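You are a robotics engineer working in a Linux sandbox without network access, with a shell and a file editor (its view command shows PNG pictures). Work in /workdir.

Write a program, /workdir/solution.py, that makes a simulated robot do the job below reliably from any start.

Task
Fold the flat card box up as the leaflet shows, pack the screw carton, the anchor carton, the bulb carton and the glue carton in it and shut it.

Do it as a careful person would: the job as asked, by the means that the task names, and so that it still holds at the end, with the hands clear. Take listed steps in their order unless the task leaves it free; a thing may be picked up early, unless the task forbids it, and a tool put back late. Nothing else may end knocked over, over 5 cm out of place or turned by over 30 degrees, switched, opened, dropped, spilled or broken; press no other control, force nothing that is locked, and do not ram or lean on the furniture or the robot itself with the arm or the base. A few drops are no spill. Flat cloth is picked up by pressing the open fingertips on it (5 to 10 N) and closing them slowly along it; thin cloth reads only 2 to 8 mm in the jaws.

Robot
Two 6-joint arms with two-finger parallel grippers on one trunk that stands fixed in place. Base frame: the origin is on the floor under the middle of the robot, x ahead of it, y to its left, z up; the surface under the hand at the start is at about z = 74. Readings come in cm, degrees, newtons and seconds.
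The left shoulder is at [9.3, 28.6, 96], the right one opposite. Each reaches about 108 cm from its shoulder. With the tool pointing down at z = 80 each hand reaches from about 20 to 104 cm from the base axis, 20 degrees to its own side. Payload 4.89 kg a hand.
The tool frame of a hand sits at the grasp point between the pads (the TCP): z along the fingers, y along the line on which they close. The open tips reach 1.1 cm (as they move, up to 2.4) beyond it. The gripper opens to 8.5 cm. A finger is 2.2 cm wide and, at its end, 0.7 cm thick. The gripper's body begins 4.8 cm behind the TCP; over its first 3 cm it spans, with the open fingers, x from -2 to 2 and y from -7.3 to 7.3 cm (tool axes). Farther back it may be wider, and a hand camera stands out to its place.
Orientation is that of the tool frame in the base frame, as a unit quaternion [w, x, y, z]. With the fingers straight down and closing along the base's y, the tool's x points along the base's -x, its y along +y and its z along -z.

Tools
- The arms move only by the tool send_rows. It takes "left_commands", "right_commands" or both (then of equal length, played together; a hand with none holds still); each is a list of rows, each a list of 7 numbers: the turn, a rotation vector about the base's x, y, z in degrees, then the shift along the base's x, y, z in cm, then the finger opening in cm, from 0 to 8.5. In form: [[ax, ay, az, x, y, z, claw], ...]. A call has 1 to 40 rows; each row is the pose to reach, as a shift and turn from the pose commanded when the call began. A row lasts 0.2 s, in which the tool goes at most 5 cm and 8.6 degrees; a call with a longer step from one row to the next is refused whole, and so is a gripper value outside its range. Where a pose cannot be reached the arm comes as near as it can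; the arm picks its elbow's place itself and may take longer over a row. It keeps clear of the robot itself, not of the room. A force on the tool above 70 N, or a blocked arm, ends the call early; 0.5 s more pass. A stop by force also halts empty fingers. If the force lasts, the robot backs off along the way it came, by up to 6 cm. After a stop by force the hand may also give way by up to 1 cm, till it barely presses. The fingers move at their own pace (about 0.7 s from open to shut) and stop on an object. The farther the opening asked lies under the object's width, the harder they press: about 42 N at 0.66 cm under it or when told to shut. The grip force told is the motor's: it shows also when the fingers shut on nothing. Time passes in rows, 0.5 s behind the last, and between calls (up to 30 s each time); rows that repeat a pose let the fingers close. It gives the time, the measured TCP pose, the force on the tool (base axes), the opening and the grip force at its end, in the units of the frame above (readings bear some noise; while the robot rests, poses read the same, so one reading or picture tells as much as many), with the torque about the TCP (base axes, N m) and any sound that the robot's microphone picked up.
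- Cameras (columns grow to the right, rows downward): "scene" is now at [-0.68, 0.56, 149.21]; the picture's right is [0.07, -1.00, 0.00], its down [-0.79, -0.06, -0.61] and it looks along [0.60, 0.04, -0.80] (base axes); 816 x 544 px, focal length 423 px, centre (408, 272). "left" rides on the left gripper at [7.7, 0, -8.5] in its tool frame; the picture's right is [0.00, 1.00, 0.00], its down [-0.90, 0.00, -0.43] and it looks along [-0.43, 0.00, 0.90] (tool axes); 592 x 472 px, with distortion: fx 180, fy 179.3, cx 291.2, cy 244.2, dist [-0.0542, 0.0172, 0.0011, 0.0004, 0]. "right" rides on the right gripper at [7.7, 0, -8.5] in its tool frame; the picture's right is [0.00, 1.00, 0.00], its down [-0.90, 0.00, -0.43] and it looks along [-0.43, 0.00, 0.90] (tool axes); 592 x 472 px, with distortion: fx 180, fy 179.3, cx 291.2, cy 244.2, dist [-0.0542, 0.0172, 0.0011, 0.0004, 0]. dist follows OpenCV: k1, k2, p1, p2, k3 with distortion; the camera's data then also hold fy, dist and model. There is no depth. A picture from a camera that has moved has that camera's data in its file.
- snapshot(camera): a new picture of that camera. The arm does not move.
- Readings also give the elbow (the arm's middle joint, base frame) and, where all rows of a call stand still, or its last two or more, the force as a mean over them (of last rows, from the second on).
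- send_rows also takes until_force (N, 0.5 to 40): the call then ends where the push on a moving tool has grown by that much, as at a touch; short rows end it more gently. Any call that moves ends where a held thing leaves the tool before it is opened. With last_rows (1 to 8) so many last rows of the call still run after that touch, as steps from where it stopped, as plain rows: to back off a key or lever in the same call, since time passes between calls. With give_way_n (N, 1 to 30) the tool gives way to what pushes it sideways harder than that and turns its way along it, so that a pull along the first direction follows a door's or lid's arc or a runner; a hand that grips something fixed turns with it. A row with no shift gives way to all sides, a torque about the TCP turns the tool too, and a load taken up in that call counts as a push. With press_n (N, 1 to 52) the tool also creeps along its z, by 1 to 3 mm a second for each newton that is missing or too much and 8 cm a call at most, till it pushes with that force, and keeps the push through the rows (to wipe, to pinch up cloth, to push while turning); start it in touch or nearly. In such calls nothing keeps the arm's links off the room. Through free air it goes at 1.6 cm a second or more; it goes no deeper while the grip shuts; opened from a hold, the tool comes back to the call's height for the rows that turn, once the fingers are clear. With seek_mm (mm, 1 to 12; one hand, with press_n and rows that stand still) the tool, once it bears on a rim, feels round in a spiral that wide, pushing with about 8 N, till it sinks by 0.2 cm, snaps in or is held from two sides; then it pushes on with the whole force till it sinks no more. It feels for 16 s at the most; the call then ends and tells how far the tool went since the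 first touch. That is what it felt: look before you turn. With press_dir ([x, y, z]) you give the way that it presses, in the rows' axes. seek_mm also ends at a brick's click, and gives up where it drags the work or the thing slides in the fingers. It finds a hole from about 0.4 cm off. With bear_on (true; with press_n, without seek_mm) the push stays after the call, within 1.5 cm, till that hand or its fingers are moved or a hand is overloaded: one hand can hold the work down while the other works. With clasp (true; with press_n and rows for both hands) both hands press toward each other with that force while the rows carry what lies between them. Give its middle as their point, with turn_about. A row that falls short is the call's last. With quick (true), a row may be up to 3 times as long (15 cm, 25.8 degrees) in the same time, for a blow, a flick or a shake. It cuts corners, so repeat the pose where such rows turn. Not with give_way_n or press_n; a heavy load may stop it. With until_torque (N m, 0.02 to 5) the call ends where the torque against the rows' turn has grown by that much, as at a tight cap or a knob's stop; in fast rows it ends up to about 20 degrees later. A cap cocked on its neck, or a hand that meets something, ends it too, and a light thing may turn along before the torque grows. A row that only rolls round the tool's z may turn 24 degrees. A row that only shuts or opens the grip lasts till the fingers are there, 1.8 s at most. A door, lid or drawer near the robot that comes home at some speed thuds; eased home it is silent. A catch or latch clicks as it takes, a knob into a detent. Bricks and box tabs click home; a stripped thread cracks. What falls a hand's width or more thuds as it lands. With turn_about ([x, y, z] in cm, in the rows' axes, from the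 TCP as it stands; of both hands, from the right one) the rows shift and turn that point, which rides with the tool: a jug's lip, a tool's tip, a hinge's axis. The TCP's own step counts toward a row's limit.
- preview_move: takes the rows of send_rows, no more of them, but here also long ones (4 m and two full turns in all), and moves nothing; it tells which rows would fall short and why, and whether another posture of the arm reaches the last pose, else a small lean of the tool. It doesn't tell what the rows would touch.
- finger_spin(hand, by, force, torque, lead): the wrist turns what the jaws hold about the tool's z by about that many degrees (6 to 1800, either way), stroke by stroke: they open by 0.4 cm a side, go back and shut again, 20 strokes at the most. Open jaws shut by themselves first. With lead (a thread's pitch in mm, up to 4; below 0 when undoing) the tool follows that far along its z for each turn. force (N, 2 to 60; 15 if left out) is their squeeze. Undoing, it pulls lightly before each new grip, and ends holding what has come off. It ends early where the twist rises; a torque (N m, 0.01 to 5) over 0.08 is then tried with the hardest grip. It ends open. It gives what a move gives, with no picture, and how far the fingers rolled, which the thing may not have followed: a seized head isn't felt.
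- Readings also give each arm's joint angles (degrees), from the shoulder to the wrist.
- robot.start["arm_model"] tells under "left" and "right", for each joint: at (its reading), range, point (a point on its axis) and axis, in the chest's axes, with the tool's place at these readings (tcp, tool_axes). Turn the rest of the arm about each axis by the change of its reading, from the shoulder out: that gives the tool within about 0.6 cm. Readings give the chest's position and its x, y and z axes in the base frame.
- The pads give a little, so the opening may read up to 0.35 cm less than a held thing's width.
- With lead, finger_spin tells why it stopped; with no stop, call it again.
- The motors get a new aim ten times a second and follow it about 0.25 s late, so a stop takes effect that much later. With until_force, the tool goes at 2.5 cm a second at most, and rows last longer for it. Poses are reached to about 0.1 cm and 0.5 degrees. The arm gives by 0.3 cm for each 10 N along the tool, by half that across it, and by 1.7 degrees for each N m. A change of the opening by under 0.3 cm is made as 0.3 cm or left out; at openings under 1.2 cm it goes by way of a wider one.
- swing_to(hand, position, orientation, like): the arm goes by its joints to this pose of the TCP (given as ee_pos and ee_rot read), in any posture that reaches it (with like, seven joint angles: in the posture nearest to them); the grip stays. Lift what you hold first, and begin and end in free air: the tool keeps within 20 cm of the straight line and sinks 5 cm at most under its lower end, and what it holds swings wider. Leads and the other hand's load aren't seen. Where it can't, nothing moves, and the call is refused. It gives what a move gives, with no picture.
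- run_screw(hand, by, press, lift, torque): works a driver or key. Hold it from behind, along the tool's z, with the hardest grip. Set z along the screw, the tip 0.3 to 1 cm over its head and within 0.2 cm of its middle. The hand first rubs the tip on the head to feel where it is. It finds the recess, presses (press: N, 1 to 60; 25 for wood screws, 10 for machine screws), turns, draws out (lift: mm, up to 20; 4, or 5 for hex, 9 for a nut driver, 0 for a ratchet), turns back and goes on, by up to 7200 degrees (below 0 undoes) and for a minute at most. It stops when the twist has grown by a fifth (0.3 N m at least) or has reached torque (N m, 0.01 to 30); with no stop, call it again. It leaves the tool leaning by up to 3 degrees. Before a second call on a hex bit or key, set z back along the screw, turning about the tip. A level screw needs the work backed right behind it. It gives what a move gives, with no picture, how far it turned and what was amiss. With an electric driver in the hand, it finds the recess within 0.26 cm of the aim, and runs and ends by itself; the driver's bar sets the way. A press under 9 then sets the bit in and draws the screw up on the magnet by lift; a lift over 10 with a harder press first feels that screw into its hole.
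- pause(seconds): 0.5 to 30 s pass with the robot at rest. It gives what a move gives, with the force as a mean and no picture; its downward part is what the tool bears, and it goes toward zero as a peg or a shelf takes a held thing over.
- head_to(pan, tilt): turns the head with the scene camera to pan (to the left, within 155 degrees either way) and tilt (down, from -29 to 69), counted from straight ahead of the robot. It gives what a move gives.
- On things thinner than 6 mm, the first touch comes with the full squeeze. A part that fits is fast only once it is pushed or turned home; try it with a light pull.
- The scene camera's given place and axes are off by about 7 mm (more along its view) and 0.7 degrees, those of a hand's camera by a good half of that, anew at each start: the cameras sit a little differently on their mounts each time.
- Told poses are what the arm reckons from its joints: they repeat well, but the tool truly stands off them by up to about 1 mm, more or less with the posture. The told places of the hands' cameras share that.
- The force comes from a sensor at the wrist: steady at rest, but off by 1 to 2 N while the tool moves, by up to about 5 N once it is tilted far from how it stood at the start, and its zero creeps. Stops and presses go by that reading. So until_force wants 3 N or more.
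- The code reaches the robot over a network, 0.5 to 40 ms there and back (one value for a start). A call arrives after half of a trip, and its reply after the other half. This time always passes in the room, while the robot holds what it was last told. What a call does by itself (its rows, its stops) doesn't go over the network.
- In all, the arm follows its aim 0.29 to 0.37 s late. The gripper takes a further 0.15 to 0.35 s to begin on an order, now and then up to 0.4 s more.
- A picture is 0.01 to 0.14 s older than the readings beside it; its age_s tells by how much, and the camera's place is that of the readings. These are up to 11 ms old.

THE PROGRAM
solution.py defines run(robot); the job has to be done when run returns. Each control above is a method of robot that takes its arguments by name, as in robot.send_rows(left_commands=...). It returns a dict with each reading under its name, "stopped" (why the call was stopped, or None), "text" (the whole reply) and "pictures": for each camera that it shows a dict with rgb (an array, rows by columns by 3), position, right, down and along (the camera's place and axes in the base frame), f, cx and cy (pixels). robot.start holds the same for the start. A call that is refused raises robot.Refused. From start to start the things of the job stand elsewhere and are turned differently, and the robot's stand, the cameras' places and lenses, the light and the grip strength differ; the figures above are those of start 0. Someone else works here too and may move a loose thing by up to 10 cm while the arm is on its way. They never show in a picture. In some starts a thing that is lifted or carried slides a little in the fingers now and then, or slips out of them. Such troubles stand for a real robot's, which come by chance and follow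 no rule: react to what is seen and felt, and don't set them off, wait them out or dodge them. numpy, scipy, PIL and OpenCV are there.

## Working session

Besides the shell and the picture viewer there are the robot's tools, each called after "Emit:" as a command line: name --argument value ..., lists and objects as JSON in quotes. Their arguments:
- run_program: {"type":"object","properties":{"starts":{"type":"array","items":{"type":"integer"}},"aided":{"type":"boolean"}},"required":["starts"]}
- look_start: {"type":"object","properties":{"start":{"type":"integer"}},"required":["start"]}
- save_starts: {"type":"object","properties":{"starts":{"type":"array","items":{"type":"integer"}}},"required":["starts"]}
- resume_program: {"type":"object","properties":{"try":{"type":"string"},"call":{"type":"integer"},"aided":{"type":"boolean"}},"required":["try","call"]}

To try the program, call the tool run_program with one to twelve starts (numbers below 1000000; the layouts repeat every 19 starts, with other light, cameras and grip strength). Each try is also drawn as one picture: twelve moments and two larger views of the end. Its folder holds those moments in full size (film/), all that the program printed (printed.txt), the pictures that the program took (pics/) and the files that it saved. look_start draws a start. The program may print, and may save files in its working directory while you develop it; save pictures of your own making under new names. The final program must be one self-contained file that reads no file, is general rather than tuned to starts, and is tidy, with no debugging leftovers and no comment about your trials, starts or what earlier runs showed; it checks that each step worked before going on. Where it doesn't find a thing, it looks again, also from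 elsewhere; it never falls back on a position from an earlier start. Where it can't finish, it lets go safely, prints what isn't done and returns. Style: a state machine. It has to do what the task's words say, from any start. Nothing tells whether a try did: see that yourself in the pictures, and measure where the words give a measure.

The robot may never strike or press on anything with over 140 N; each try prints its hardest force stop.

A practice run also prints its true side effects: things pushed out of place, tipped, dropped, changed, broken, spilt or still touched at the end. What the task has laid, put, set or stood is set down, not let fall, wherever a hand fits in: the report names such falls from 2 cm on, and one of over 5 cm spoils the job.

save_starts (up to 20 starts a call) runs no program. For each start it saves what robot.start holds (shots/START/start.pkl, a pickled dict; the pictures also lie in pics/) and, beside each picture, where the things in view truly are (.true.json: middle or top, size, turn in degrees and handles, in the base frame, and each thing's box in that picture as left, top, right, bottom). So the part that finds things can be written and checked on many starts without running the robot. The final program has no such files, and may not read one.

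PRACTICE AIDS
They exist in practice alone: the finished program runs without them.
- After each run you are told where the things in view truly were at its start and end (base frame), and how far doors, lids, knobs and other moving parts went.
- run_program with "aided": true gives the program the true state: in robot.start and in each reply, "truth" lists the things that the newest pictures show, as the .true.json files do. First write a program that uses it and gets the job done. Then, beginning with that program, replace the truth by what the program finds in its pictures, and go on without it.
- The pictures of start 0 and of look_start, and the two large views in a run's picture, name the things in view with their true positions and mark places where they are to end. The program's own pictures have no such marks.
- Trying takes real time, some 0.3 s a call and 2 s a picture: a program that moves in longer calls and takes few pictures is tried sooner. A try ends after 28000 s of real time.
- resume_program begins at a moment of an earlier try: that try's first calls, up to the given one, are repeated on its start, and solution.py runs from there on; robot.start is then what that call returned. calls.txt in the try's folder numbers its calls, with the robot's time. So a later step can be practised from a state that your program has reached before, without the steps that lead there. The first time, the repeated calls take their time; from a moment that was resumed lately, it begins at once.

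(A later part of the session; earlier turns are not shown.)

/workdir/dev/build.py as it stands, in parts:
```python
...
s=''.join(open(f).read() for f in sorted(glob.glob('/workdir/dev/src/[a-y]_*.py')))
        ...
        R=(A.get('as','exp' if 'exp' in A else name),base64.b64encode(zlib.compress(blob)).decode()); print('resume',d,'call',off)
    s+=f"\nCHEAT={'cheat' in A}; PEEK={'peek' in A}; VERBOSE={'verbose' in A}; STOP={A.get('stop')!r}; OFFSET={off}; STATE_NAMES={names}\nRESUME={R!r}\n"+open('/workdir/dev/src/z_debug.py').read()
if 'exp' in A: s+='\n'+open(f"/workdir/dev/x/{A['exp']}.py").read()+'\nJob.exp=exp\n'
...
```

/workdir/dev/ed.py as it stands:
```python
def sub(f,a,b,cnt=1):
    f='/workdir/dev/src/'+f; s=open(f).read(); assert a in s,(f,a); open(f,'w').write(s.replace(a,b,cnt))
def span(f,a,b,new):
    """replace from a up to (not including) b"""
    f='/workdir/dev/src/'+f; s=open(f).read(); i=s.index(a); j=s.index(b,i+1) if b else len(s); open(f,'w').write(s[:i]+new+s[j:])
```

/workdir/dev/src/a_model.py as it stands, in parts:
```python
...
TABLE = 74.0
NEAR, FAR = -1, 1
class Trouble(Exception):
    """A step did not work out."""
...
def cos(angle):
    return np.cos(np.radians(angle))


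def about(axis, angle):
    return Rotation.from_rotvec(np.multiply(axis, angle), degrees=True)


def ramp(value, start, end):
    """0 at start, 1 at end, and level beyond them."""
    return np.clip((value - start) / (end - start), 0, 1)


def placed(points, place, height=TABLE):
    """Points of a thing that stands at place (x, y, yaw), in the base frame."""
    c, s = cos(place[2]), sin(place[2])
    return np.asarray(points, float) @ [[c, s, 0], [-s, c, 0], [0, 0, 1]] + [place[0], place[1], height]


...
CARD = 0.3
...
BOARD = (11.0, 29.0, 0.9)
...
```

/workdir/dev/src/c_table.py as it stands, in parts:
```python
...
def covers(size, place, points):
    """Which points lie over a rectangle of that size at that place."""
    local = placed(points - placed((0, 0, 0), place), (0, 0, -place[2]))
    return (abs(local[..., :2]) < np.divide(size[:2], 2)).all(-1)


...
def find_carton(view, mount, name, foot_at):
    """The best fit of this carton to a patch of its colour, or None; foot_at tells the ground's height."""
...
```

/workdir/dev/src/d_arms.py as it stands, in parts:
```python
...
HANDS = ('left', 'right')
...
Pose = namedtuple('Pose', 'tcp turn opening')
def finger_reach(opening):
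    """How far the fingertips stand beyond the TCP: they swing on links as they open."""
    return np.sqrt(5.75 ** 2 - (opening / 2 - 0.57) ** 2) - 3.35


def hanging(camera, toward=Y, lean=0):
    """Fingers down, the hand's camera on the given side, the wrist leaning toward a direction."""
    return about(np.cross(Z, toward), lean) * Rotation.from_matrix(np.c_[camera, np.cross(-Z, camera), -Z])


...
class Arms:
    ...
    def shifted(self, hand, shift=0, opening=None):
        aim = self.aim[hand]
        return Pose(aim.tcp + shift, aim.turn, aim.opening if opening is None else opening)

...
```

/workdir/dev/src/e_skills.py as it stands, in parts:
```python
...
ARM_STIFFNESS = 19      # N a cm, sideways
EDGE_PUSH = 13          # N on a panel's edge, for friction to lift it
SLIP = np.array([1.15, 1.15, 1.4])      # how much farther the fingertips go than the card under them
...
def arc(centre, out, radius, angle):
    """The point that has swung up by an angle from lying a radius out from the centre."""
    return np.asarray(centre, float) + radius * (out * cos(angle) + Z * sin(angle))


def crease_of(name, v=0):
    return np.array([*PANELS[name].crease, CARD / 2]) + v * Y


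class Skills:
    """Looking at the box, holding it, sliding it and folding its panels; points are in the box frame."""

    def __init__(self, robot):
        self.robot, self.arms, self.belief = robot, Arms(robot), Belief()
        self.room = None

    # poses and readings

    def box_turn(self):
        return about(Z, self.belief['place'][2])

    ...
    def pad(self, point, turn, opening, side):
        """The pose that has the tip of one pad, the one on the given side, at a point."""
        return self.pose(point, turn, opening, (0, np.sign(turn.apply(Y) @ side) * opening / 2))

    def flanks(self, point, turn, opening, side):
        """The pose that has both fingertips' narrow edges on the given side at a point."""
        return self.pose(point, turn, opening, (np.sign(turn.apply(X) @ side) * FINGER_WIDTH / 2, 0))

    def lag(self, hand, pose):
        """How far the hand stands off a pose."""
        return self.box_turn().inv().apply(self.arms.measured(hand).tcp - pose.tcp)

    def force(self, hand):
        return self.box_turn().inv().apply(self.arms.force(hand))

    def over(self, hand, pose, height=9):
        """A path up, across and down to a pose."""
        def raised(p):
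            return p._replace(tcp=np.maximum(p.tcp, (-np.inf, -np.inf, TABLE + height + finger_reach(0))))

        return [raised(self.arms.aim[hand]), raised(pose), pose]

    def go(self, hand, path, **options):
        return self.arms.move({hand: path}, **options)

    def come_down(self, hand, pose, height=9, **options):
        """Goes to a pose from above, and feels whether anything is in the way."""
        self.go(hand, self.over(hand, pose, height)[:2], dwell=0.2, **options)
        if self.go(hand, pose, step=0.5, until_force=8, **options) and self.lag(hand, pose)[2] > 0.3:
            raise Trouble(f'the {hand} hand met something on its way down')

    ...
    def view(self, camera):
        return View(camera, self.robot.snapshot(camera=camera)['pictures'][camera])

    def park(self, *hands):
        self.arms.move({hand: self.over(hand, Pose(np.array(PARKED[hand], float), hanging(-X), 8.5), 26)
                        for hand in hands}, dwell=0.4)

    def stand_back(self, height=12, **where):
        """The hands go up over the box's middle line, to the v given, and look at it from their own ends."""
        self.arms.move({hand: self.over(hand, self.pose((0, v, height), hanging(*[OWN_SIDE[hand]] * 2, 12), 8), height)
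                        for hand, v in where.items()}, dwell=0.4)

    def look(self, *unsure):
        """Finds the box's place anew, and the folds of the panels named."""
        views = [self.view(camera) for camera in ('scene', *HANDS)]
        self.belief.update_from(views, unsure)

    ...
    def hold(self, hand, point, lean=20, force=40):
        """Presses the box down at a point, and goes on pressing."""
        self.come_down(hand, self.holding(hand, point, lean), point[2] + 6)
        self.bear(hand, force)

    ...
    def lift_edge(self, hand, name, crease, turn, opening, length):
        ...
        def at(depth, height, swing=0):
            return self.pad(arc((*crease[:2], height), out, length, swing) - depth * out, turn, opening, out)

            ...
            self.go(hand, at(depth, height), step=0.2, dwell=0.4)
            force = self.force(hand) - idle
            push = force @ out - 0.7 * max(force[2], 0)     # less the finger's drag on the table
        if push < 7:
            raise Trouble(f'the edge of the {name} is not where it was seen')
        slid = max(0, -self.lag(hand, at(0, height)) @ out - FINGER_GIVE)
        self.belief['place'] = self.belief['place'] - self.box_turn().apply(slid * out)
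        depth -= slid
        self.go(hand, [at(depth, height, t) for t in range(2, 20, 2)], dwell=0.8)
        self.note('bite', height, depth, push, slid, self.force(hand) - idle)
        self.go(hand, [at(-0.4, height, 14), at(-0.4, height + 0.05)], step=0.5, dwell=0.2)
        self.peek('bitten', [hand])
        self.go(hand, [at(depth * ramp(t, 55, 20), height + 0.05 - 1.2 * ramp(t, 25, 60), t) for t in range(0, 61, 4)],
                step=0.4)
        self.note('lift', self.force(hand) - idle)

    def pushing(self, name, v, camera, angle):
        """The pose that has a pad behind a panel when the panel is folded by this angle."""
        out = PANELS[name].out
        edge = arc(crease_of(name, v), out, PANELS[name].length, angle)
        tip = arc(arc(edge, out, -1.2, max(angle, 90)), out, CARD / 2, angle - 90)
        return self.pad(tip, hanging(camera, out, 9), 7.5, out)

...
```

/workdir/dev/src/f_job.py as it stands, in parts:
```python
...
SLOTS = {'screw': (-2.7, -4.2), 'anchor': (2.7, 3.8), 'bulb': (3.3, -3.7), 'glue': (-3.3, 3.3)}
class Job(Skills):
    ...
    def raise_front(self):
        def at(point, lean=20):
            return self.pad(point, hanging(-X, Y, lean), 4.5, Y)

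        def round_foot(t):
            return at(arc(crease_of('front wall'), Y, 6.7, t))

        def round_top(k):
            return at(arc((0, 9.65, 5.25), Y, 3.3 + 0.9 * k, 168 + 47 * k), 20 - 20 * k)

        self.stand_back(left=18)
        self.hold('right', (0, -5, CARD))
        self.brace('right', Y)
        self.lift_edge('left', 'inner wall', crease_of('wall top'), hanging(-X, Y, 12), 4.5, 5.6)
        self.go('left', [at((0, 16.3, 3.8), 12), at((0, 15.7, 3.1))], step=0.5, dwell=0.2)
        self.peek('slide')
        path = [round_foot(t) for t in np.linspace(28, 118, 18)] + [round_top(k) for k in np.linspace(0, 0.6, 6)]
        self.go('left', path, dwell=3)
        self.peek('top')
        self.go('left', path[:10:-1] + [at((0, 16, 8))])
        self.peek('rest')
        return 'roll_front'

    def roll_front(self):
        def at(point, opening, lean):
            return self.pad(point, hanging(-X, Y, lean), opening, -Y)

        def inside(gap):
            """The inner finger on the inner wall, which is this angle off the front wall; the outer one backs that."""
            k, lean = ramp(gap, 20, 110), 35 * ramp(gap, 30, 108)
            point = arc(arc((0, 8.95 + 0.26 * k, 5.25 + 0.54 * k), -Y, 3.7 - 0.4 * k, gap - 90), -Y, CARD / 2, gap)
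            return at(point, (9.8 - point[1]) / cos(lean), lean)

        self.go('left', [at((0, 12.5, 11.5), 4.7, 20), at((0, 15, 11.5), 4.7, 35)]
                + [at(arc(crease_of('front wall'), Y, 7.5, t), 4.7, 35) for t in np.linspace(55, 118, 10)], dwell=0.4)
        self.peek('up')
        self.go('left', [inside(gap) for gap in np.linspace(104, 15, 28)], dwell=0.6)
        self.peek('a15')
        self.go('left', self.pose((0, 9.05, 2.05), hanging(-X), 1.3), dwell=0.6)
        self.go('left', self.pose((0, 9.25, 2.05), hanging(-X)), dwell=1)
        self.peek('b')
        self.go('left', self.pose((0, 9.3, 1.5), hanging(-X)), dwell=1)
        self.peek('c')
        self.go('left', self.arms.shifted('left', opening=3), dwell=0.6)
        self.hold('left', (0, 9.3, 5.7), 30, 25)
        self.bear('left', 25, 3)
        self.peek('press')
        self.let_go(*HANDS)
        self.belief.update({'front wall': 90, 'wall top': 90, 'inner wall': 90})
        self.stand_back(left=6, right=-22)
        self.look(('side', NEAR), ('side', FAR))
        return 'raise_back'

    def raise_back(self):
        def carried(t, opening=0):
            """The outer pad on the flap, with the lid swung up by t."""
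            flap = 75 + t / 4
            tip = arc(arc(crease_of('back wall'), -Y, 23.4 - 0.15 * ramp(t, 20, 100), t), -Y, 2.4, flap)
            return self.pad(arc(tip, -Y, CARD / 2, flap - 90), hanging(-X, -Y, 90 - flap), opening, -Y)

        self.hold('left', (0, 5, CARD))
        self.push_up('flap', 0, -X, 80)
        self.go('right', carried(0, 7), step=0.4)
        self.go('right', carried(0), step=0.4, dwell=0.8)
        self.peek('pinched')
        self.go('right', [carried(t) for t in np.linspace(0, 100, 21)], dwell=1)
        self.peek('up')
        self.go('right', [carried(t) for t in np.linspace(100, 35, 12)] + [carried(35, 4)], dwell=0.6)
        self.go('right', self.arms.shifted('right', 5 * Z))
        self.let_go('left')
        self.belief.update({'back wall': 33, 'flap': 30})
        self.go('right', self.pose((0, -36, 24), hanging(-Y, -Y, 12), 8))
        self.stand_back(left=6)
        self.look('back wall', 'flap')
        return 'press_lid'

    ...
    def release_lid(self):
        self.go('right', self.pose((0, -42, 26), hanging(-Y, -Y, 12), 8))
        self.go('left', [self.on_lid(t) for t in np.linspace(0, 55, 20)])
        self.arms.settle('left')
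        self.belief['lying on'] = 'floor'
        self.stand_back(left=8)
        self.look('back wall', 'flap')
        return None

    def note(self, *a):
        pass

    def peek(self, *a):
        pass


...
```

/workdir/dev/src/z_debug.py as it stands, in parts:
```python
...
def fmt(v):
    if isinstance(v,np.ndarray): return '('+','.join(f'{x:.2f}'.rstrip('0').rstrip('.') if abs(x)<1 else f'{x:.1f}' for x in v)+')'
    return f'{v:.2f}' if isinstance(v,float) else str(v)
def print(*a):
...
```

```bash
/workdir/dev/L | sed -E 's/ off\([^)]*\)$//' | grep -v -E "^== (find|make_room)|agree"
```

```text
08:55:40
##### 042_start12
  look #24 (50.3,-10.5,-8.8) off(0.1,0.08,0.16) saw | true  
   goal (49.5,-15.0,2.0) (4.6,-1.8)
  look #32 (49.7,-14.8,3.2) off(0.09,0.06,0.12) saw | true  
   goal (49.5,-15.0,2.0) (4.6,4.3)
== fold_sides #32 t=62
   bite 0.01 0.87 13.21 0.14 (-14.2,-1.3,-0.8)
  . bitten #45 L (4.0,-2.0,39.0) 6.48 R (-0,-1.0,3.0) 7.56 
   lift (-16.5,-1.2,9.0)
   over (-4.9,-0.12,10.1)
  look #56 (49.5,-14.8,3.9) off(0.13,0.06,-0.06) saw S-=93 FE-=-38 BE-=-36 | true S-=92 FE-=-38 BE-=-38 
   bite -0.01 0.67 14.35 0 (14.2,-1.1,-0.9)
  . bitten #68 L (-6.0,-1.0,41.0) 6.40 R (0,-1.0,4.0) 7.45 S+=4
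   lift (8.4,0.23,2.9)
   over (4.6,0.49,9.9)
  look #79 (49.6,-14.7,3.5) off(0.03,0.08,0.02) saw S+=93 FE+=-38 BE+=-38 | true S+=92 FE+=-37 BE+=-37 
== fold_ears #79 t=164
  look #117 (49.6,-14.8,3.7) off(0.11,0.08,-0.02) saw S-=92 S+=92 FE-=90 FE+=86 BE-=98 BE+=93 | true S+=90 S-=90 FE+=89 FE-=90 BE+=90 BE-=89 
== raise_front #117 t=264
   bite 0.07 0.67 16.40 0 (-0.25,14.8,2.3)
  . bitten #130 L (-0,-0,1.0) 4.52 R (-3.0,-8.0,38.0) 6.44 
   lift (-0.17,5.1,1.3)
  . slide #134 L (0,3.0,0) 4.60 R (-3.0,-9.0,38.0) 6.44 FW=14 WT=34 IW=22
  . top #137 L (-0,0,4.0) 4.56 R (-3.0,-8.0,38.0) 6.44 FE+=96 FE-=96 FW=91 WT=90
  . rest #140 L (-0,-1.0,-0) 4.52 R (-4.0,-8.0,38.0) 6.44 FE+=89 FE-=90 FW=51 WT=50 IW=9
== roll_front #140 t=313
  . up #143 L (-1.0,0,1.0) 4.64 R (-3.0,-5.0,38.0) 6.40 FW=90 WT=61 IW=11
  . a15 #146 L (-2.0,7.0,13.0) 2.17 R (-3.0,-6.0,38.0) 6.40 WT=98 IW=58
  . b #150 L (2.0,-4.0,2.0) 1.99 R (-3.0,-5.0,38.0) 6.40 WT=96 IW=64
  . c #153 L (-1.0,-2.0,16.0) 1.99 R (-2.0,-5.0,38.0) 6.40 
  . press #160 L (-2.0,-1.0,25.0) 6.23 R (-3.0,-5.0,40.0) 6.44 FE+=91 FW=49 WT=75 IW=45
  look #166 (49.7,-14.6,3.9) off(0.07,0.11,-0.08) saw S-=92 S+=92 | true FE+=89 FW=52 WT=56 IW=36 
== raise_back #166 t=354
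END #166 t=354
##### 042_start16
  look #24 (37.5,-9.2,20.2) off(-0,-0.05,0.13) saw | true  
   goal (45.5,-17.0,-16.0) (0.73,-0.77)
  look #32 (40.7,-13.5,2.2) off(0,-0.08,0.01) saw | true  
   goal (45.5,-17.0,-16.0) (0.73,-1.2)
  look #40 (44.7,-17.6,-16.2) off(0.03,-0.04,-0.04) saw | true  
   goal (45.5,-17.0,-16.0) (0.73,0.22)
== fold_sides #40 t=78
   bite 0.04 0.67 13.27 0 (-11.5,0.1,-2.6)
  . bitten #52 L (1.0,-0,40.0) 6.59 R (-0,1.0,1.0) 7.44 S-=2
   lift (-0.81,-0.44,-0.2)
   over (-0.89,-0.88,0.5)
  look #63 (44.6,-17.5,-15.7) off(0.05,-0.1,-0.17) saw S-=71 FE-=-6 BE-=-12 | true S-=3 
   bite -0.04 0.67 11.82 0 (10.2,-2.3,-2.7)
  . bitten #75 L (-6.0,0,41.0) 6.56 R (-2.0,-0,2.0) 7.55 S+=2
   lift (-0.63,0.76,-1.4)
   over (-0.19,-0.05,1.1)
  look #86 (44.6,-17.5,-15.8) off(0.02,-0.1,0.09) saw S+=69 FE+=-7 BE+=-16 | true S+=8 
== fold_ears #86 t=176
  look #122 (44.7,-17.5,-15.7) off(0.06,-0.06,0.06) saw S-=3 S+=7 FE-=79 FE+=9 BE-=84 BE+=11 | true  
== raise_front #122 t=271
   bite 0.08 0.67 12.28 0 (-1.4,13.6,1.6)
  . bitten #135 L (0,0,1.0) 4.48 R (-2.0,-7.0,39.0) 6.59 
   lift (0.98,3.9,0.4)
  . slide #139 L (1.0,4.0,1.0) 4.51 R (-3.0,-7.0,39.0) 6.59 FW=14 WT=42 IW=13
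  . top #142 L (-1.0,-4.0,8.0) 4.64 R (-2.0,-6.0,39.0) 6.59 FW=129 WT=25 IW=3
  . rest #146 L (-0,-0,-0) 4.48 R (-2.0,-6.0,39.0) 6.59 FW=66 WT=18
== roll_front #146 t=320
  . up #149 L (1.0,1.0,0) 4.80 R (-3.0,-5.0,39.0) 6.59 FW=114
  . a15 #152 L (-1.0,2.0,11.0) 1.95 R (-2.0,-5.0,39.0) 6.59 S+=4 FW=139
  . b #156 L (-1.0,1.0,2.0) 0.00 R (-2.0,-4.0,39.0) 6.59 S+=6 FW=125
  . c #159 L (1.0,1.0,4.0) 0.00 R (-2.0,-4.0,39.0) 6.59 FW=130
  . press #166 L (-4.0,-2.0,25.0) 6.37 R (-2.0,-3.0,38.0) 6.56 FW=43 WT=26 IW=1
  look #172 (44.8,-17.2,-15.6) off(0.04,-0.05,-0.11) saw S-=3 S+=7 | true FW=51 
== raise_back #172 t=358
END #172 t=358
##### 042_start6
  look #24 (42.0,-18.3,-13.3) off(0.02,0.04,-0.07) saw | true  
   goal (40.0,-10.0,-4.0) (1.0,-2.6)
  look #32 (40.3,-10.2,-2.5) off(0.06,0.03,0.16) saw | true  
   goal (40.0,-10.0,-4.0) (1.0,1.0)
== fold_sides #32 t=61
   bite 0.05 0.83 12.04 0.05 (-11.6,1.2,-2.0)
  . bitten #45 L (1.0,1.0,38.0) 6.62 R (0,0,2.0) 7.45 
   lift (-0.99,-0.24,0)
   over (-0.11,0.2,0)
  look #56 (40.1,-10.1,-2.0) off(0.05,0.03,0.14) saw S-=71 FE-=-13 BE-=-11 | true S-=3 
   bite 0.00 0.80 13.71 0 (12.7,-3.2,-0.4)
  . bitten #69 L (-6.0,-1.0,41.0) 6.70 R (1.0,-1.0,3.0) 7.56 S+=5
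   lift (9.7,0.73,4.4)
   over (4.3,-0.85,9.8)
  look #80 (40.2,-10.1,-2.5) off(0.05,0.07,0.02) saw S+=93 FE+=-38 BE+=-38 | true S+=91 FE+=-37 BE+=-37 
== fold_ears #80 t=162
  look #118 (40.2,-10.2,-2.3) off(0.13,0.09,-0.15) saw S-=1 S+=92 FE-=123 FE+=96 BE-=83 BE+=96 | true FE+=91 BE+=90 
== raise_front #118 t=254
   bite 0.09 0.67 16.23 0 (0.13,14.1,2.7)
  . bitten #131 L (-1.0,1.0,2.0) 4.54 R (-4.0,-9.0,40.0) 6.59 
   lift (-2.1,14.4,14.5)
  . slide #135 L (-1.0,7.0,2.0) 4.68 R (-4.0,-9.0,40.0) 6.62 FW=11 WT=42 IW=18
  . top #138 L (-2.0,5.0,17.0) 4.72 R (-4.0,-9.0,40.0) 6.59 FE+=109 FW=91 WT=82 IW=21
  . rest #141 L (-1.0,1.0,0) 4.54 R (-3.0,-8.0,39.0) 6.59 FE+=91 FW=51 WT=45 IW=8
== roll_front #141 t=303
  . up #144 L (-2.0,2.0,2.0) 4.82 R (-3.0,-6.0,40.0) 6.62 FW=90 WT=60 IW=10
  . a15 #147 L (0,6.0,13.0) 2.20 R (-3.0,-7.0,40.0) 6.62 FE+=92 WT=99 IW=57
  . b #151 L (0,-2.0,4.0) 2.05 R (-2.0,-6.0,39.0) 6.62 FW=89 WT=97 IW=63
  . c #154 L (-3.0,-2.0,19.0) 2.05 R (-2.0,-6.0,39.0) 6.62 
  . press #161 L (-4.0,2.0,25.0) 6.34 R (-2.0,-5.0,39.0) 6.59 FW=48 WT=76 IW=45
  look #167 (40.4,-7.2,-2.2) off(0.08,-2.7,0.09) saw S-=3 S+=93 | true FE+=91 FW=51 WT=56 IW=35 
== raise_back #167 t=341
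END #167 t=341
```

```bash
cd /workdir/dev; cat > x/roll.py <<'E'
def exp(s):
    s.arms.aim['left']=s.arms.aim['left']._replace(opening=2.1)
    s.peek('start',['left'])
    def P(v,z,w,lean=0): return s.pad((0,v,z),hanging(-X,Y,lean),w,Y)
    def G(tag,p,**k): s.go('left',p,**{'dwell':1,**k}); s.peek(tag+f" g{s.arms.reply['left_grip_force']}",['left'])
    G('open',P(9.8,2,3.4)); G('low',P(9.8,0.9,3.4))
    G('2',P(9.8,0.8,2)); G('1.3',P(9.8,0.8,1.3)); G('0',P(9.3,0.8,0))
    G('lean',P(9.3,0.8,0,10)); G('back',P(9.3,0.8,0,0)); G('lean-',P(9.3,0.8,0,-6)); G('back',P(9.3,0.8,0,0))
    s.go('left', s.arms.shifted('left', opening=3), dwell=0.6); s.peek('open')
E
python build.py cheat peek resume=042_start12:roll_front exp=roll; grep -h -E "a15|^b |^c |click" ../runs/02[0-9]*/log.txt | cut -c1-170 | tail -24
```

```text
resume /workdir/runs/042_start12 call 140
a15 w2.04 g5.9 #11 t=153 L(0.03,8.80,2.00)F(-2.9,2.1,9.6) R(0.07,-2.95,0.60)F(-2.8,-1.9,39.3) LS=89 RS=89 LFE=90 RFE=90 LBE=-39 RBE=-39 FW=90 WT=89 IW=71 box[ 0.  -0.   0
b w1.39 g35.7 #4 t=157 L(0.05,9.17,2.06)F(0.4,-1.2,7.1) R(0.07,-2.94,0.60)F(-3.0,-2.3,39.4) LS=89 RS=89 LFE=90 RFE=90 LBE=-39 RBE=-39 FW=89 WT=73 IW=99 box[ 0.  -0.   0.1
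c w0.95 g18.3 #6 t=159 L(0.06,9.37,1.91)F(-2.6,4.3,19.7) R(0.06,-2.94,0.60)F(-2.3,-2.4,38.9) LS=89 RS=89 LFE=90 RFE=90 LBE=-39 RBE=-39 FW=90 WT=78 IW=102 box[0.  0.1 0.1]
```

Emit:
resume_program --try "042_start12" --call 146 --aided true

```text
start 12: the program ran to its end; ended at 348 s after 22 calls; force stops 0; side effects: kit box is still touched; picture: runs/043_start12/film.png
truly, at the start (base frame, cm): flat card box middle [50.4, -10.4, 74.1], turned 171.0 degrees; screw carton middle [75.3, 26.7, 75.9], turned -68.0 degrees; flat card box inside top [50.4, -10.6, 74.3], turned 171.0 degrees; anchor carton middle [68.7, 23.7, 75.9], turned -65.0 degrees; bulb carton middle [62.2, 20.7, 76.2], turned -62.0 degrees; glue carton middle [55.6, 17.7, 75.8], turned -68.0 degrees; flat card box left side middle [62.0, -12.2, 74.1], turned to 0.0 degrees (shut 90.0, open 0.0); flat card box back wall middle [48.6, -22.5, 74.1], turned to -0.0 degrees (shut 90.0, open 0.0); flat card box left back ear middle [60.1, -24.2, 74.1], turned to 0.0 degrees (shut 90.0, open 0.0); flat card box front wall middle [52.3, 1.7, 74.1], turned to -0.0 degrees (shut 90.0, open 0.0); goods board middle [65.5, 22.2, 74.4], turned -65.0 degrees; flat card box left front ear middle [63.8, -0.1, 74.1], turned to -0.0 degrees (shut 90.0, open 0.0); flat card box right side middle [38.8, -8.7, 74.1], turned to 0.0 degrees (shut 90.0, open 0.0); flat card box wall top middle [52.7, 4.5, 74.1], turned to -0.0 degrees (shut 90.0, open 0.0); flat card box right back ear middle [37.0, -20.7, 74.1], turned to 0.0 degrees (shut 90.0, open 0.0); flat card box inner wall middle [53.1, 7.3, 74.1], turned to 0.0 degrees (shut 90.0, open 0.0)
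truly, at the end (base frame, cm): flat card box middle [49.8, -14.6, 74.1], turned -176.0 degrees; screw carton middle [75.3, 26.7, 75.9], turned -68.0 degrees; flat card box inside top [49.8, -14.8, 74.3], turned -176.0 degrees; anchor carton middle [68.7, 23.7, 75.9], turned -65.0 degrees; bulb carton middle [62.2, 20.7, 76.2], turned -62.0 degrees; glue carton middle [55.6, 17.7, 75.8], turned -68.0 degrees; flat card box inner wall middle [49.2, -5.7, 76.8], turned to 98.3 degrees (shut 90.0, open 0.0); flat card box front wall middle [49.1, -4.9, 76.7], turned to 89.5 degrees (shut 90.0, open 0.0); flat card box wall top middle [49.1, -5.3, 79.3], turned to 80.8 degrees (shut 90.0, open 0.0); flat card box right front ear middle [43.0, -5.7, 76.7], turned to 89.6 degrees (shut 90.0, open 0.0); flat card box right back ear middle [44.2, -24.4, 76.7], turned to 89.3 degrees (shut 90.0, open 0.0); flat card box back wall middle [50.7, -26.8, 74.1], turned to 0.0 degrees (shut 90.0, open 0.0); flat card box left back ear middle [56.7, -23.5, 76.7], turned to 90.2 degrees (shut 90.0, open 0.0); flat card box right side middle [40.7, -15.2, 76.7], turned to 90.4 degrees (shut 90.0, open 0.0); flat card box left side middle [58.9, -14.0, 76.7], turned to 90.4 degrees (shut 90.0, open 0.0); flat card box lid middle [51.5, -38.5, 74.2], turned to -0.0 degrees (shut 90.0, open 0.0)
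truly, parts that move: flat card box left side turns from 90 (shut) to 0 (open) degrees: 0 at the start, 0 to 158.2 on the way, 90.4 at the end; flat card box back wall turns from 90 (shut) to 0 (open) degrees: -0 at the start, -0 to -0 on the way, 0 at the end; flat card box left back ear turns from 90 (shut) to 0 (open) degrees: 0 at the start, -69.7 to 156 on the way, 90.2 at the end; flat card box front wall turns from 90 (shut) to 0 (open) degrees: -0 at the start, -0 to 90.7 on the way, 89.5 at the end; flat card box left front ear turns from 90 (shut) to 0 (open) degrees: -0 at the start, -69.7 to 155.6 on the way, 89.6 at the end; flat card box right side turns from 90 (shut) to 0 (open) degrees: 0 at the start, 0 to 158.3 on the way, 90.4 at the end; flat card box wall top turns from 90 (shut) to 0 (open) degrees: -0 at the start, -0 to 98.2 on the way, 80.8 at the end; flat card box right back ear turns from 90 (shut) to 0 (open) degrees: 0 at the start, -69.9 to 154.8 on the way, 89.3 at the end
```

```bash
/workdir/dev/L | sed -E 's/ off\([^)]*\)$//; s/ R \([^)]*\) [0-9.]*//'
```

```text
09:03:13
##### 043_start12
  . start #141 L (-2.0,7.0,13.0) 2.17 S+=90 S-=90 FE+=90 FE-=90 BE+=90 BE-=89 FW=90 WT=98 IW=58
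  . open g7.0 #143 L (-0,9.0,6.0) 3.59 WT=95 IW=46
  . low g6.4 #145 L (-0,9.0,7.0) 3.55 WT=97 IW=51
  . 2 g14.8 #147 L (-0,6.0,4.0) 2.43 FW=89 WT=89 IW=73
  . 1.3 g15.1 #149 L (0,5.0,4.0) 1.73 WT=74 IW=97
  . 0 g24.4 #151 L (-0,12.0,7.0) 0.91 WT=71 IW=109
  . lean g26.4 #153 L (2.0,-0,4.0) 1.52 
   ! #154 ['heard: click, click']
  . back g26.7 #155 L (1.0,9.0,3.0) 0.91 WT=81 IW=100
  . lean- g27.5 #157 L (1.0,16.0,0) 1.12 FW=90
  . back g27.0 #159 L (1.0,10.0,3.0) 0.91 
  . open #162 L (-1.0,0,0) 3.00 IW=98
END #162 t=348
```

```bash
cd /workdir/dev; python - <<'E'
from ed import *
span('e_skills.py',"        self.go(hand, [at(depth, height, t) for t in range(2, 20","    def pushing",'''        self.go(hand, [at(depth, height, t) for t in range(2, 36, 2)], dwell=1.2)
        self.note('bite', height, depth, push, slid, self.force(hand) - idle)
        self.go(hand, [at(-0.4, height, 22), at(-0.4, height + 0.1)], step=0.5, dwell=0.2)
        self.peek('bitten', [hand])
        self.go(hand, [at(depth * ramp(t, 55, 20), height + 0.1 - 1.2 * ramp(t, 25, 60), t) for t in range(0, 61, 4)],
                step=0.4)
        self.note('lift', self.force(hand) - idle)
        if (self.force(hand) - idle) @ out < 2:
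            raise Trouble(f'the {name} slipped off the finger')

''')
sub('e_skills.py','EDGE_PUSH = 13    ','EDGE_PUSH = 15.5  ')
span('f_job.py',"            point = arc(arc((0, 8.95","        self.hold('left', (0, 9.3, 5.7)",'''            radius = 3.7 - 0.4 * k + 0.75 * ramp(gap, 55, 30)
            point = arc(arc((0, 8.95 + 0.26 * k, 5.25 + 0.54 * k), -Y, radius, gap - 90), -Y, CARD / 2, gap)
            return at(point, (9.8 - point[1]) / cos(lean), lean)

        def squeezed(v, opening=0, lean=0):
            return self.pad((0, v, 0.8), hanging(-X, Y, lean), opening, Y)

        self.go('left', [at((0, 12.5, 11.5), 4.7, 20), at((0, 15, 11.5), 4.7, 35)]
                + [at(arc(crease_of('front wall'), Y, 7.5, t), 4.7, 35) for t in np.linspace(55, 118, 10)], dwell=0.4)
        self.peek('up', ['left'])
        self.go('left', [inside(gap) for gap in np.linspace(104, 20, 28)], dwell=0.6)
        self.peek('a20', ['left'])
        clicks = self.arms.clicks
        for pose in (squeezed(9.8, 2), squeezed(9.8, 1.3), squeezed(9.3)):
            self.go('left', pose, dwell=1)
        self.peek('shut', ['left'])
        for _ in range(4):
            self.go('left', squeezed(9.3, lean=10), dwell=1)
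            self.go('left', squeezed(9.3), dwell=1)
            self.peek('rocked', ['left'])
            if self.arms.clicks > clicks:
                break
        self.go('left', self.arms.shifted('left', opening=3), dwell=0.6)
''')
s=open('src/f_job.py').read()
s=s.replace("        self.peek('slide')\n","").replace("self.peek('top')","self.peek('top', ['left'])").replace("        self.peek('rest')\n","").replace("self.peek('press')","self.peek('press', ['left'])").replace("        self.peek('pinched')\n","        self.note('pinched', self.arms.reply['right_width'])\n").replace("        self.peek('up')\n","")
open('src/f_job.py','w').write(s)
sub('f_job.py',"        self.look('back wall', 'flap')\n        return 'press_lid'","        self.look('back wall', 'flap')\n        return 'press_lid' if self.belief['wing', NEAR] < 80 else 'pack'")
span('f_job.py',"        self.stand_back(left=8)\n","    def note",'''        self.stand_back(left=6, right=-30)
        self.look('back wall', 'flap')
        return 'raise_back'

    # packing

    def ground(self, place):
        point = placed((0, 0, 0), place)
        if covers((18.3, 19.3), self.belief['place'], point):
            return TABLE + CARD
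        return TABLE + BOARD[2] * covers(BOARD, self.room.board, point)

    def see_carton(self, name, camera):
        return find_carton(self.view(camera), self.belief[camera], name, self.ground)

    @staticmethod
    def around(carton, height, opening):
        """The left hand's pose with the fingertips at a height over the carton's foot, across its width."""
        camera = about(Z, carton.place[2]).apply(X)
        turn = hanging(camera * np.sign(camera @ (Y - X / 2)))
        return Pose(placed((0, 0, height + finger_reach(opening)), carton.place, carton.foot), turn, opening)

    def pack(self):
        for name, slot in SLOTS.items():
            self.park(*HANDS)
            carton = self.see_carton(name, 'scene')
            self.note(name, carton)
            for height in (12, 5):
                self.go('left', self.over('left', self.around(carton, height, carton.size[1] + 2), height), dwell=0.4)
                carton = self.see_carton(name, 'left')
                self.note(name, carton)
            self.come_down('left', self.around(carton, 0.35, carton.size[1] + 2), 3)
            grip = carton.size[1] - 0.25
            self.go('left', self.around(carton, 0.35, grip), step=0.3, dwell=0.8)
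            self.note('grip', self.arms.reply['left_width'], self.arms.reply['left_grip_force'])
            goal = self.pose((*slot, CARD + 1.2), hanging(Y), grip)
            self.go('left', self.over('left', goal, 7), step=2, dwell=0.4, carrying=True)
            self.go('left', self.arms.shifted('left', -1.5 * Z), step=0.15, until_force=4, carrying=True)
            self.note('down', self.lag('left', goal), self.arms.reply['left_width'], self.force('left'))
            self.go('left', self.arms.shifted('left', opening=grip + 1.1), dwell=0.8)
            self.stand_back(left=3)
            self.look()
            self.note(name, self.see_carton(name, 'left'))
        return 'lower_lid'

    # shutting

    def lower_lid(self):
        def behind(point):
            return self.pad(point, hanging(-X, -Y, 40), 7.3, Y)

        self.hold('left', (0, 9.3, 5.7), 30, 25)
        swing = [behind(arc(crease_of('back wall'), -Y, 21.5, t)) for t in np.linspace(self.belief['back wall'] - 8, 90, 10)]
        self.go('right', self.over('right', behind((0, -36, 8)), 24) + swing)
        self.go('right', [behind(back_of_lid(angle, distance)) for angle, distance in ((75, 12), (60, 9), (45, 7))])
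        self.go('left', [self.arms.shifted('left', self.box_turn().apply(Y + 2 * Z)), self.tucking(15, 9.5)], step=1, dwell=1)
        self.belief.update({'back wall': 90, 'lid': 42, 'place': self.belief['place'] + self.box_turn().apply(0.5 * Y)})
        self.look('lid', 'flap')
        return 'tuck_flap'

    def tucking(self, v, height):
        return self.flanks((0, v, height), hanging(Y, Y, 30), 6, -Y)

    def straddling(self, angle):
        """The right hand's pose with one pad on the back wall and the other on the lid, open by this angle."""
        point = back_of_lid(angle, 6)
        _, v, z = point - (0, -9.85, 3.8)
        return self.pad(point, hanging(-X, -Y, np.degrees(np.arctan2(z, v))), np.hypot(v, z), Y)

    def tuck_flap(self):
        self.go('right', [self.straddling(angle) for angle in (35, 25, 16)], step=0.5, dwell=0.4)
        self.belief['lid'] = 70
        self.look('lid', 'flap')
        self.go('right', self.straddling(16))
        self.peek('16')
        self.go('left', [self.tucking(10.5, 8.6), self.tucking(9.2, 7.9), self.tucking(8.05, 7.55)], step=0.4, dwell=0.4)
        self.peek('tuck')
        self.go('right', self.straddling(10), step=0.2, dwell=0.4)
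        self.peek('10')
        self.go('left', self.tucking(12, 9.5), step=1)
        self.go('right', self.straddling(0), step=0.2, dwell=1)
        self.peek('0')
        self.go('right', self.arms.shifted('right', self.box_turn().apply(5 * Z - 3 * Y)), step=1)
        self.belief.update({'lid': 90, 'flap': 90})
        self.stand_back(left=16, right=-16)
        self.look('lid', 'flap')
        return None

''')
sub('e_skills.py',"class Skills:",'''def back_of_lid(angle, distance):
    """A point on the lid's outer face when the back wall stands and the lid is open by this angle."""
    return arc(arc((0, -9.65, 5.3), Y, distance, angle), Y, CARD / 2, angle + 90)


class Skills:''')
sub('z_debug.py',"    return f'{v:.2f}' if","    if isinstance(v,Carton): return fmt(np.array(v.place))+f' f{v.foot:.1f} h{v.size[2]} m{v.miss:.2f}'\n    return f'{v:.2f}' if")
E
python build.py cheat peek; cat > L <<'E'
#!/bin/bash
n=${1:-$(ls /workdir/runs | tail -1 | cut -d_ -f1)}; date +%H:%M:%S
for d in /workdir/runs/${n}*; do echo "##### $(basename $d)"; (cat $d/log.txt 2>/dev/null || cat $d/printed.txt) | sed -E 's/\.0([,)])/\1/g; s/ off\((-?0(\.[01][0-9]?)?,){2}-?0(\.[0-3][0-9]?)?\)//' | grep -v -E "^== (find_blank|make_room)"; done
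E
```

```text
(no output)
```

Emit:
run_program --starts '[12,16]' --aided true

```text
start 12: the program ran to its end; ended at 621 s after 274 calls; force stops 0; side effects: none; picture: runs/044_start12/film.png
truly, at the start (base frame, cm): flat card box middle [50.4, -10.4, 74.1], turned 171.0 degrees; screw carton middle [75.3, 26.7, 75.9], turned -68.0 degrees; flat card box inside top [50.4, -10.6, 74.3], turned 171.0 degrees; anchor carton middle [68.7, 23.7, 75.9], turned -65.0 degrees; bulb carton middle [62.2, 20.7, 76.2], turned -62.0 degrees; glue carton middle [55.6, 17.7, 75.8], turned -68.0 degrees; flat card box left side middle [62.0, -12.2, 74.1], turned to 0.0 degrees (shut 90.0, open 0.0); flat card box back wall middle [48.6, -22.5, 74.1], turned to -0.0 degrees (shut 90.0, open 0.0); flat card box left back ear middle [60.1, -24.2, 74.1], turned to 0.0 degrees (shut 90.0, open 0.0); flat card box front wall middle [52.3, 1.7, 74.1], turned to -0.0 degrees (shut 90.0, open 0.0); goods board middle [65.5, 22.2, 74.4], turned -65.0 degrees; flat card box left front ear middle [63.8, -0.1, 74.1], turned to -0.0 degrees (shut 90.0, open 0.0); flat card box right side middle [38.8, -8.7, 74.1], turned to 0.0 degrees (shut 90.0, open 0.0); flat card box wall top middle [52.7, 4.5, 74.1], turned to -0.0 degrees (shut 90.0, open 0.0); flat card box right back ear middle [37.0, -20.7, 74.1], turned to 0.0 degrees (shut 90.0, open 0.0); flat card box inner wall middle [53.1, 7.3, 74.1], turned to 0.0 degrees (shut 90.0, open 0.0)
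truly, at the end (base frame, cm): flat card box middle [49.7, -14.2, 74.1], turned -176.0 degrees; screw carton middle [75.3, 26.7, 75.9], turned -68.0 degrees; flat card box inside top [49.8, -14.3, 74.3], turned -176.0 degrees; anchor carton middle [68.7, 23.7, 75.9], turned -65.0 degrees; bulb carton middle [62.2, 20.7, 76.2], turned -62.0 degrees; glue carton middle [55.6, 17.7, 75.8], turned -68.0 degrees; goods board middle [65.5, 22.2, 74.4], turned -65.0 degrees; flat card box lid flap middle [51.8, -45.3, 87.4], turned to 31.1 degrees (shut 90.0, open 0.0); flat card box right lid wing middle [42.6, -36.1, 83.0], turned to 93.3 degrees (shut 90.0, open 0.0); flat card box lid middle [51.2, -36.2, 81.1], turned to -0.9 degrees (shut 90.0, open 0.0); flat card box left lid wing middle [59.6, -35.0, 83.0], turned to 95.5 degrees (shut 90.0, open 0.0); flat card box right back ear middle [44.1, -23.9, 76.7], turned to 90.0 degrees (shut 90.0, open 0.0); flat card box back wall middle [50.5, -26.0, 75.4], turned to 29.9 degrees (shut 90.0, open 0.0); flat card box left back ear middle [56.6, -23.1, 76.7], turned to 89.1 degrees (shut 90.0, open 0.0); flat card box wall top middle [49.1, -4.8, 79.2], turned to 93.0 degrees (shut 90.0, open 0.0); flat card box right side middle [40.6, -14.8, 76.7], turned to 90.0 degrees (shut 90.0, open 0.0)
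truly, parts that move: flat card box left side turns from 90 (shut) to 0 (open) degrees: 0 at the start, 0 to 158.4 on the way, 90.1 at the end; flat card box back wall turns from 90 (shut) to 0 (open) degrees: -0 at the start, -0 to 90.5 on the way, 29.9 at the end; flat card box left back ear turns from 90 (shut) to 0 (open) degrees: 0 at the start, -70.2 to 154 on the way, 89.1 at the end; flat card box front wall turns from 90 (shut) to 0 (open) degrees: -0 at the start, -0 to 90.7 on the way, 89.5 at the end; flat card box left front ear turns from 90 (shut) to 0 (open) degrees: -0 at the start, -70.3 to 158.3 on the way, 89.6 at the end; flat card box right side turns from 90 (shut) to 0 (open) degrees: 0 at the start, 0 to 157.7 on the way, 90 at the end; flat card box wall top turns from 90 (shut) to 0 (open) degrees: -0 at the start, -0 to 97.5 on the way, 93 at the end; flat card box right back ear turns from 90 (shut) to 0 (open) degrees: 0 at the start, -68.1 to 156.5 on the way, 90 at the end

start 16: the program ran to its end; ended at 582 s after 263 calls; force stops 0; side effects: kit box back is still touched; kit box lid is still touched; kit box left dust is still touched; picture: runs/044_start16/film.png
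truly, at the start (base frame, cm): flat card box middle [37.6, -9.3, 74.1], turned -160.0 degrees; screw carton middle [34.4, 30.0, 75.9], turned 38.0 degrees; flat card box inside top [37.6, -9.5, 74.3], turned -160.0 degrees; anchor carton middle [39.1, 24.5, 75.9], turned 41.0 degrees; bulb carton middle [43.9, 19.1, 76.2], turned 44.0 degrees; glue carton middle [48.6, 13.6, 75.8], turned 38.0 degrees; goods board middle [41.5, 21.8, 74.4], turned 41.0 degrees; flat card box left side middle [48.6, -5.2, 74.1], turned to 0.0 degrees (shut 90.0, open 0.0); flat card box left back ear middle [52.7, -16.7, 74.1], turned to 0.0 degrees (shut 90.0, open 0.0); box leaflet middle [72.4, -26.4, 87.3], turned -102.0 degrees; flat card box left front ear middle [44.3, 6.2, 74.1], turned to -0.0 degrees (shut 90.0, open 0.0); flat card box back wall middle [41.8, -20.8, 74.1], turned to -0.0 degrees (shut 90.0, open 0.0); flat card box left lid wing middle [56.0, -28.4, 74.1], turned to 0.0 degrees (shut 90.0, open 0.0); flat card box front wall middle [33.3, 2.2, 74.1], turned to -0.0 degrees (shut 90.0, open 0.0); flat card box wall top middle [32.3, 4.9, 74.1], turned to -0.0 degrees (shut 90.0, open 0.0); flat card box lid middle [45.8, -31.7, 74.1], turned to 0.0 degrees (shut 90.0, open 0.0)
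truly, at the end (base frame, cm): flat card box middle [52.5, -9.2, 78.3], turned 169.0 degrees; flat card box inside top [52.4, -9.4, 78.4], turned 169.0 degrees; flat card box back wall middle [50.3, -20.3, 74.1], turned to 25.5 degrees (shut 90.0, open 0.0); flat card box right lid wing middle [37.5, -30.0, 74.2], turned to -0.0 degrees (shut 90.0, open 0.0); flat card box left back ear middle [56.8, -19.8, 76.6], turned to 88.2 degrees (shut 90.0, open 0.0); flat card box lid middle [48.0, -31.8, 74.1], turned to 0.0 degrees (shut 90.0, open 0.0); flat card box left lid wing middle [56.9, -33.9, 76.1], turned to 77.2 degrees (shut 90.0, open 0.0); flat card box lid flap middle [46.1, -41.6, 76.1], turned to 64.3 degrees (shut 90.0, open 0.0); flat card box right back ear middle [44.4, -17.4, 76.6], turned to 88.8 degrees (shut 90.0, open 0.0); flat card box left side middle [61.2, -12.1, 80.6], turned to 89.9 degrees (shut 90.0, open 0.0); flat card box right side middle [43.3, -8.5, 80.6], turned to 90.0 degrees (shut 90.0, open 0.0); box leaflet middle [72.4, -26.4, 87.3], turned -102.0 degrees; flat card box wall top middle [53.7, -3.1, 86.9], turned to 92.1 degrees (shut 90.0, open 0.0); flat card box front wall middle [53.9, -1.7, 84.8], turned to 89.5 degrees (shut 90.0, open 0.0)
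truly, parts that move: flat card box left side turns from 90 (shut) to 0 (open) degrees: 0 at the start, 0 to 157.8 on the way, 89.9 at the end; flat card box left back ear turns from 90 (shut) to 0 (open) degrees: 0 at the start, -68.2 to 154.7 on the way, 88.2 at the end; flat card box left front ear turns from 90 (shut) to 0 (open) degrees: -0 at the start, -68.2 to 157.4 on the way, 89.6 at the end; flat card box back wall turns from 90 (shut) to 0 (open) degrees: -0 at the start, -0 to 90.5 on the way, 25.5 at the end; flat card box left lid wing turns from 90 (shut) to 0 (open) degrees: 0 at the start, 0 to 160.1 on the way, 77.2 at the end; flat card box front wall turns from 90 (shut) to 0 (open) degrees: -0 at the start, -0 to 90.5 on the way, 89.5 at the end; flat card box wall top turns from 90 (shut) to 0 (open) degrees: -0 at the start, -0 to 97.9 on the way, 92.1 at the end; flat card box lid turns from 90 (shut) to 0 (open) degrees: 0 at the start, -1.3 to 11.9 on the way, 0 at the end
```

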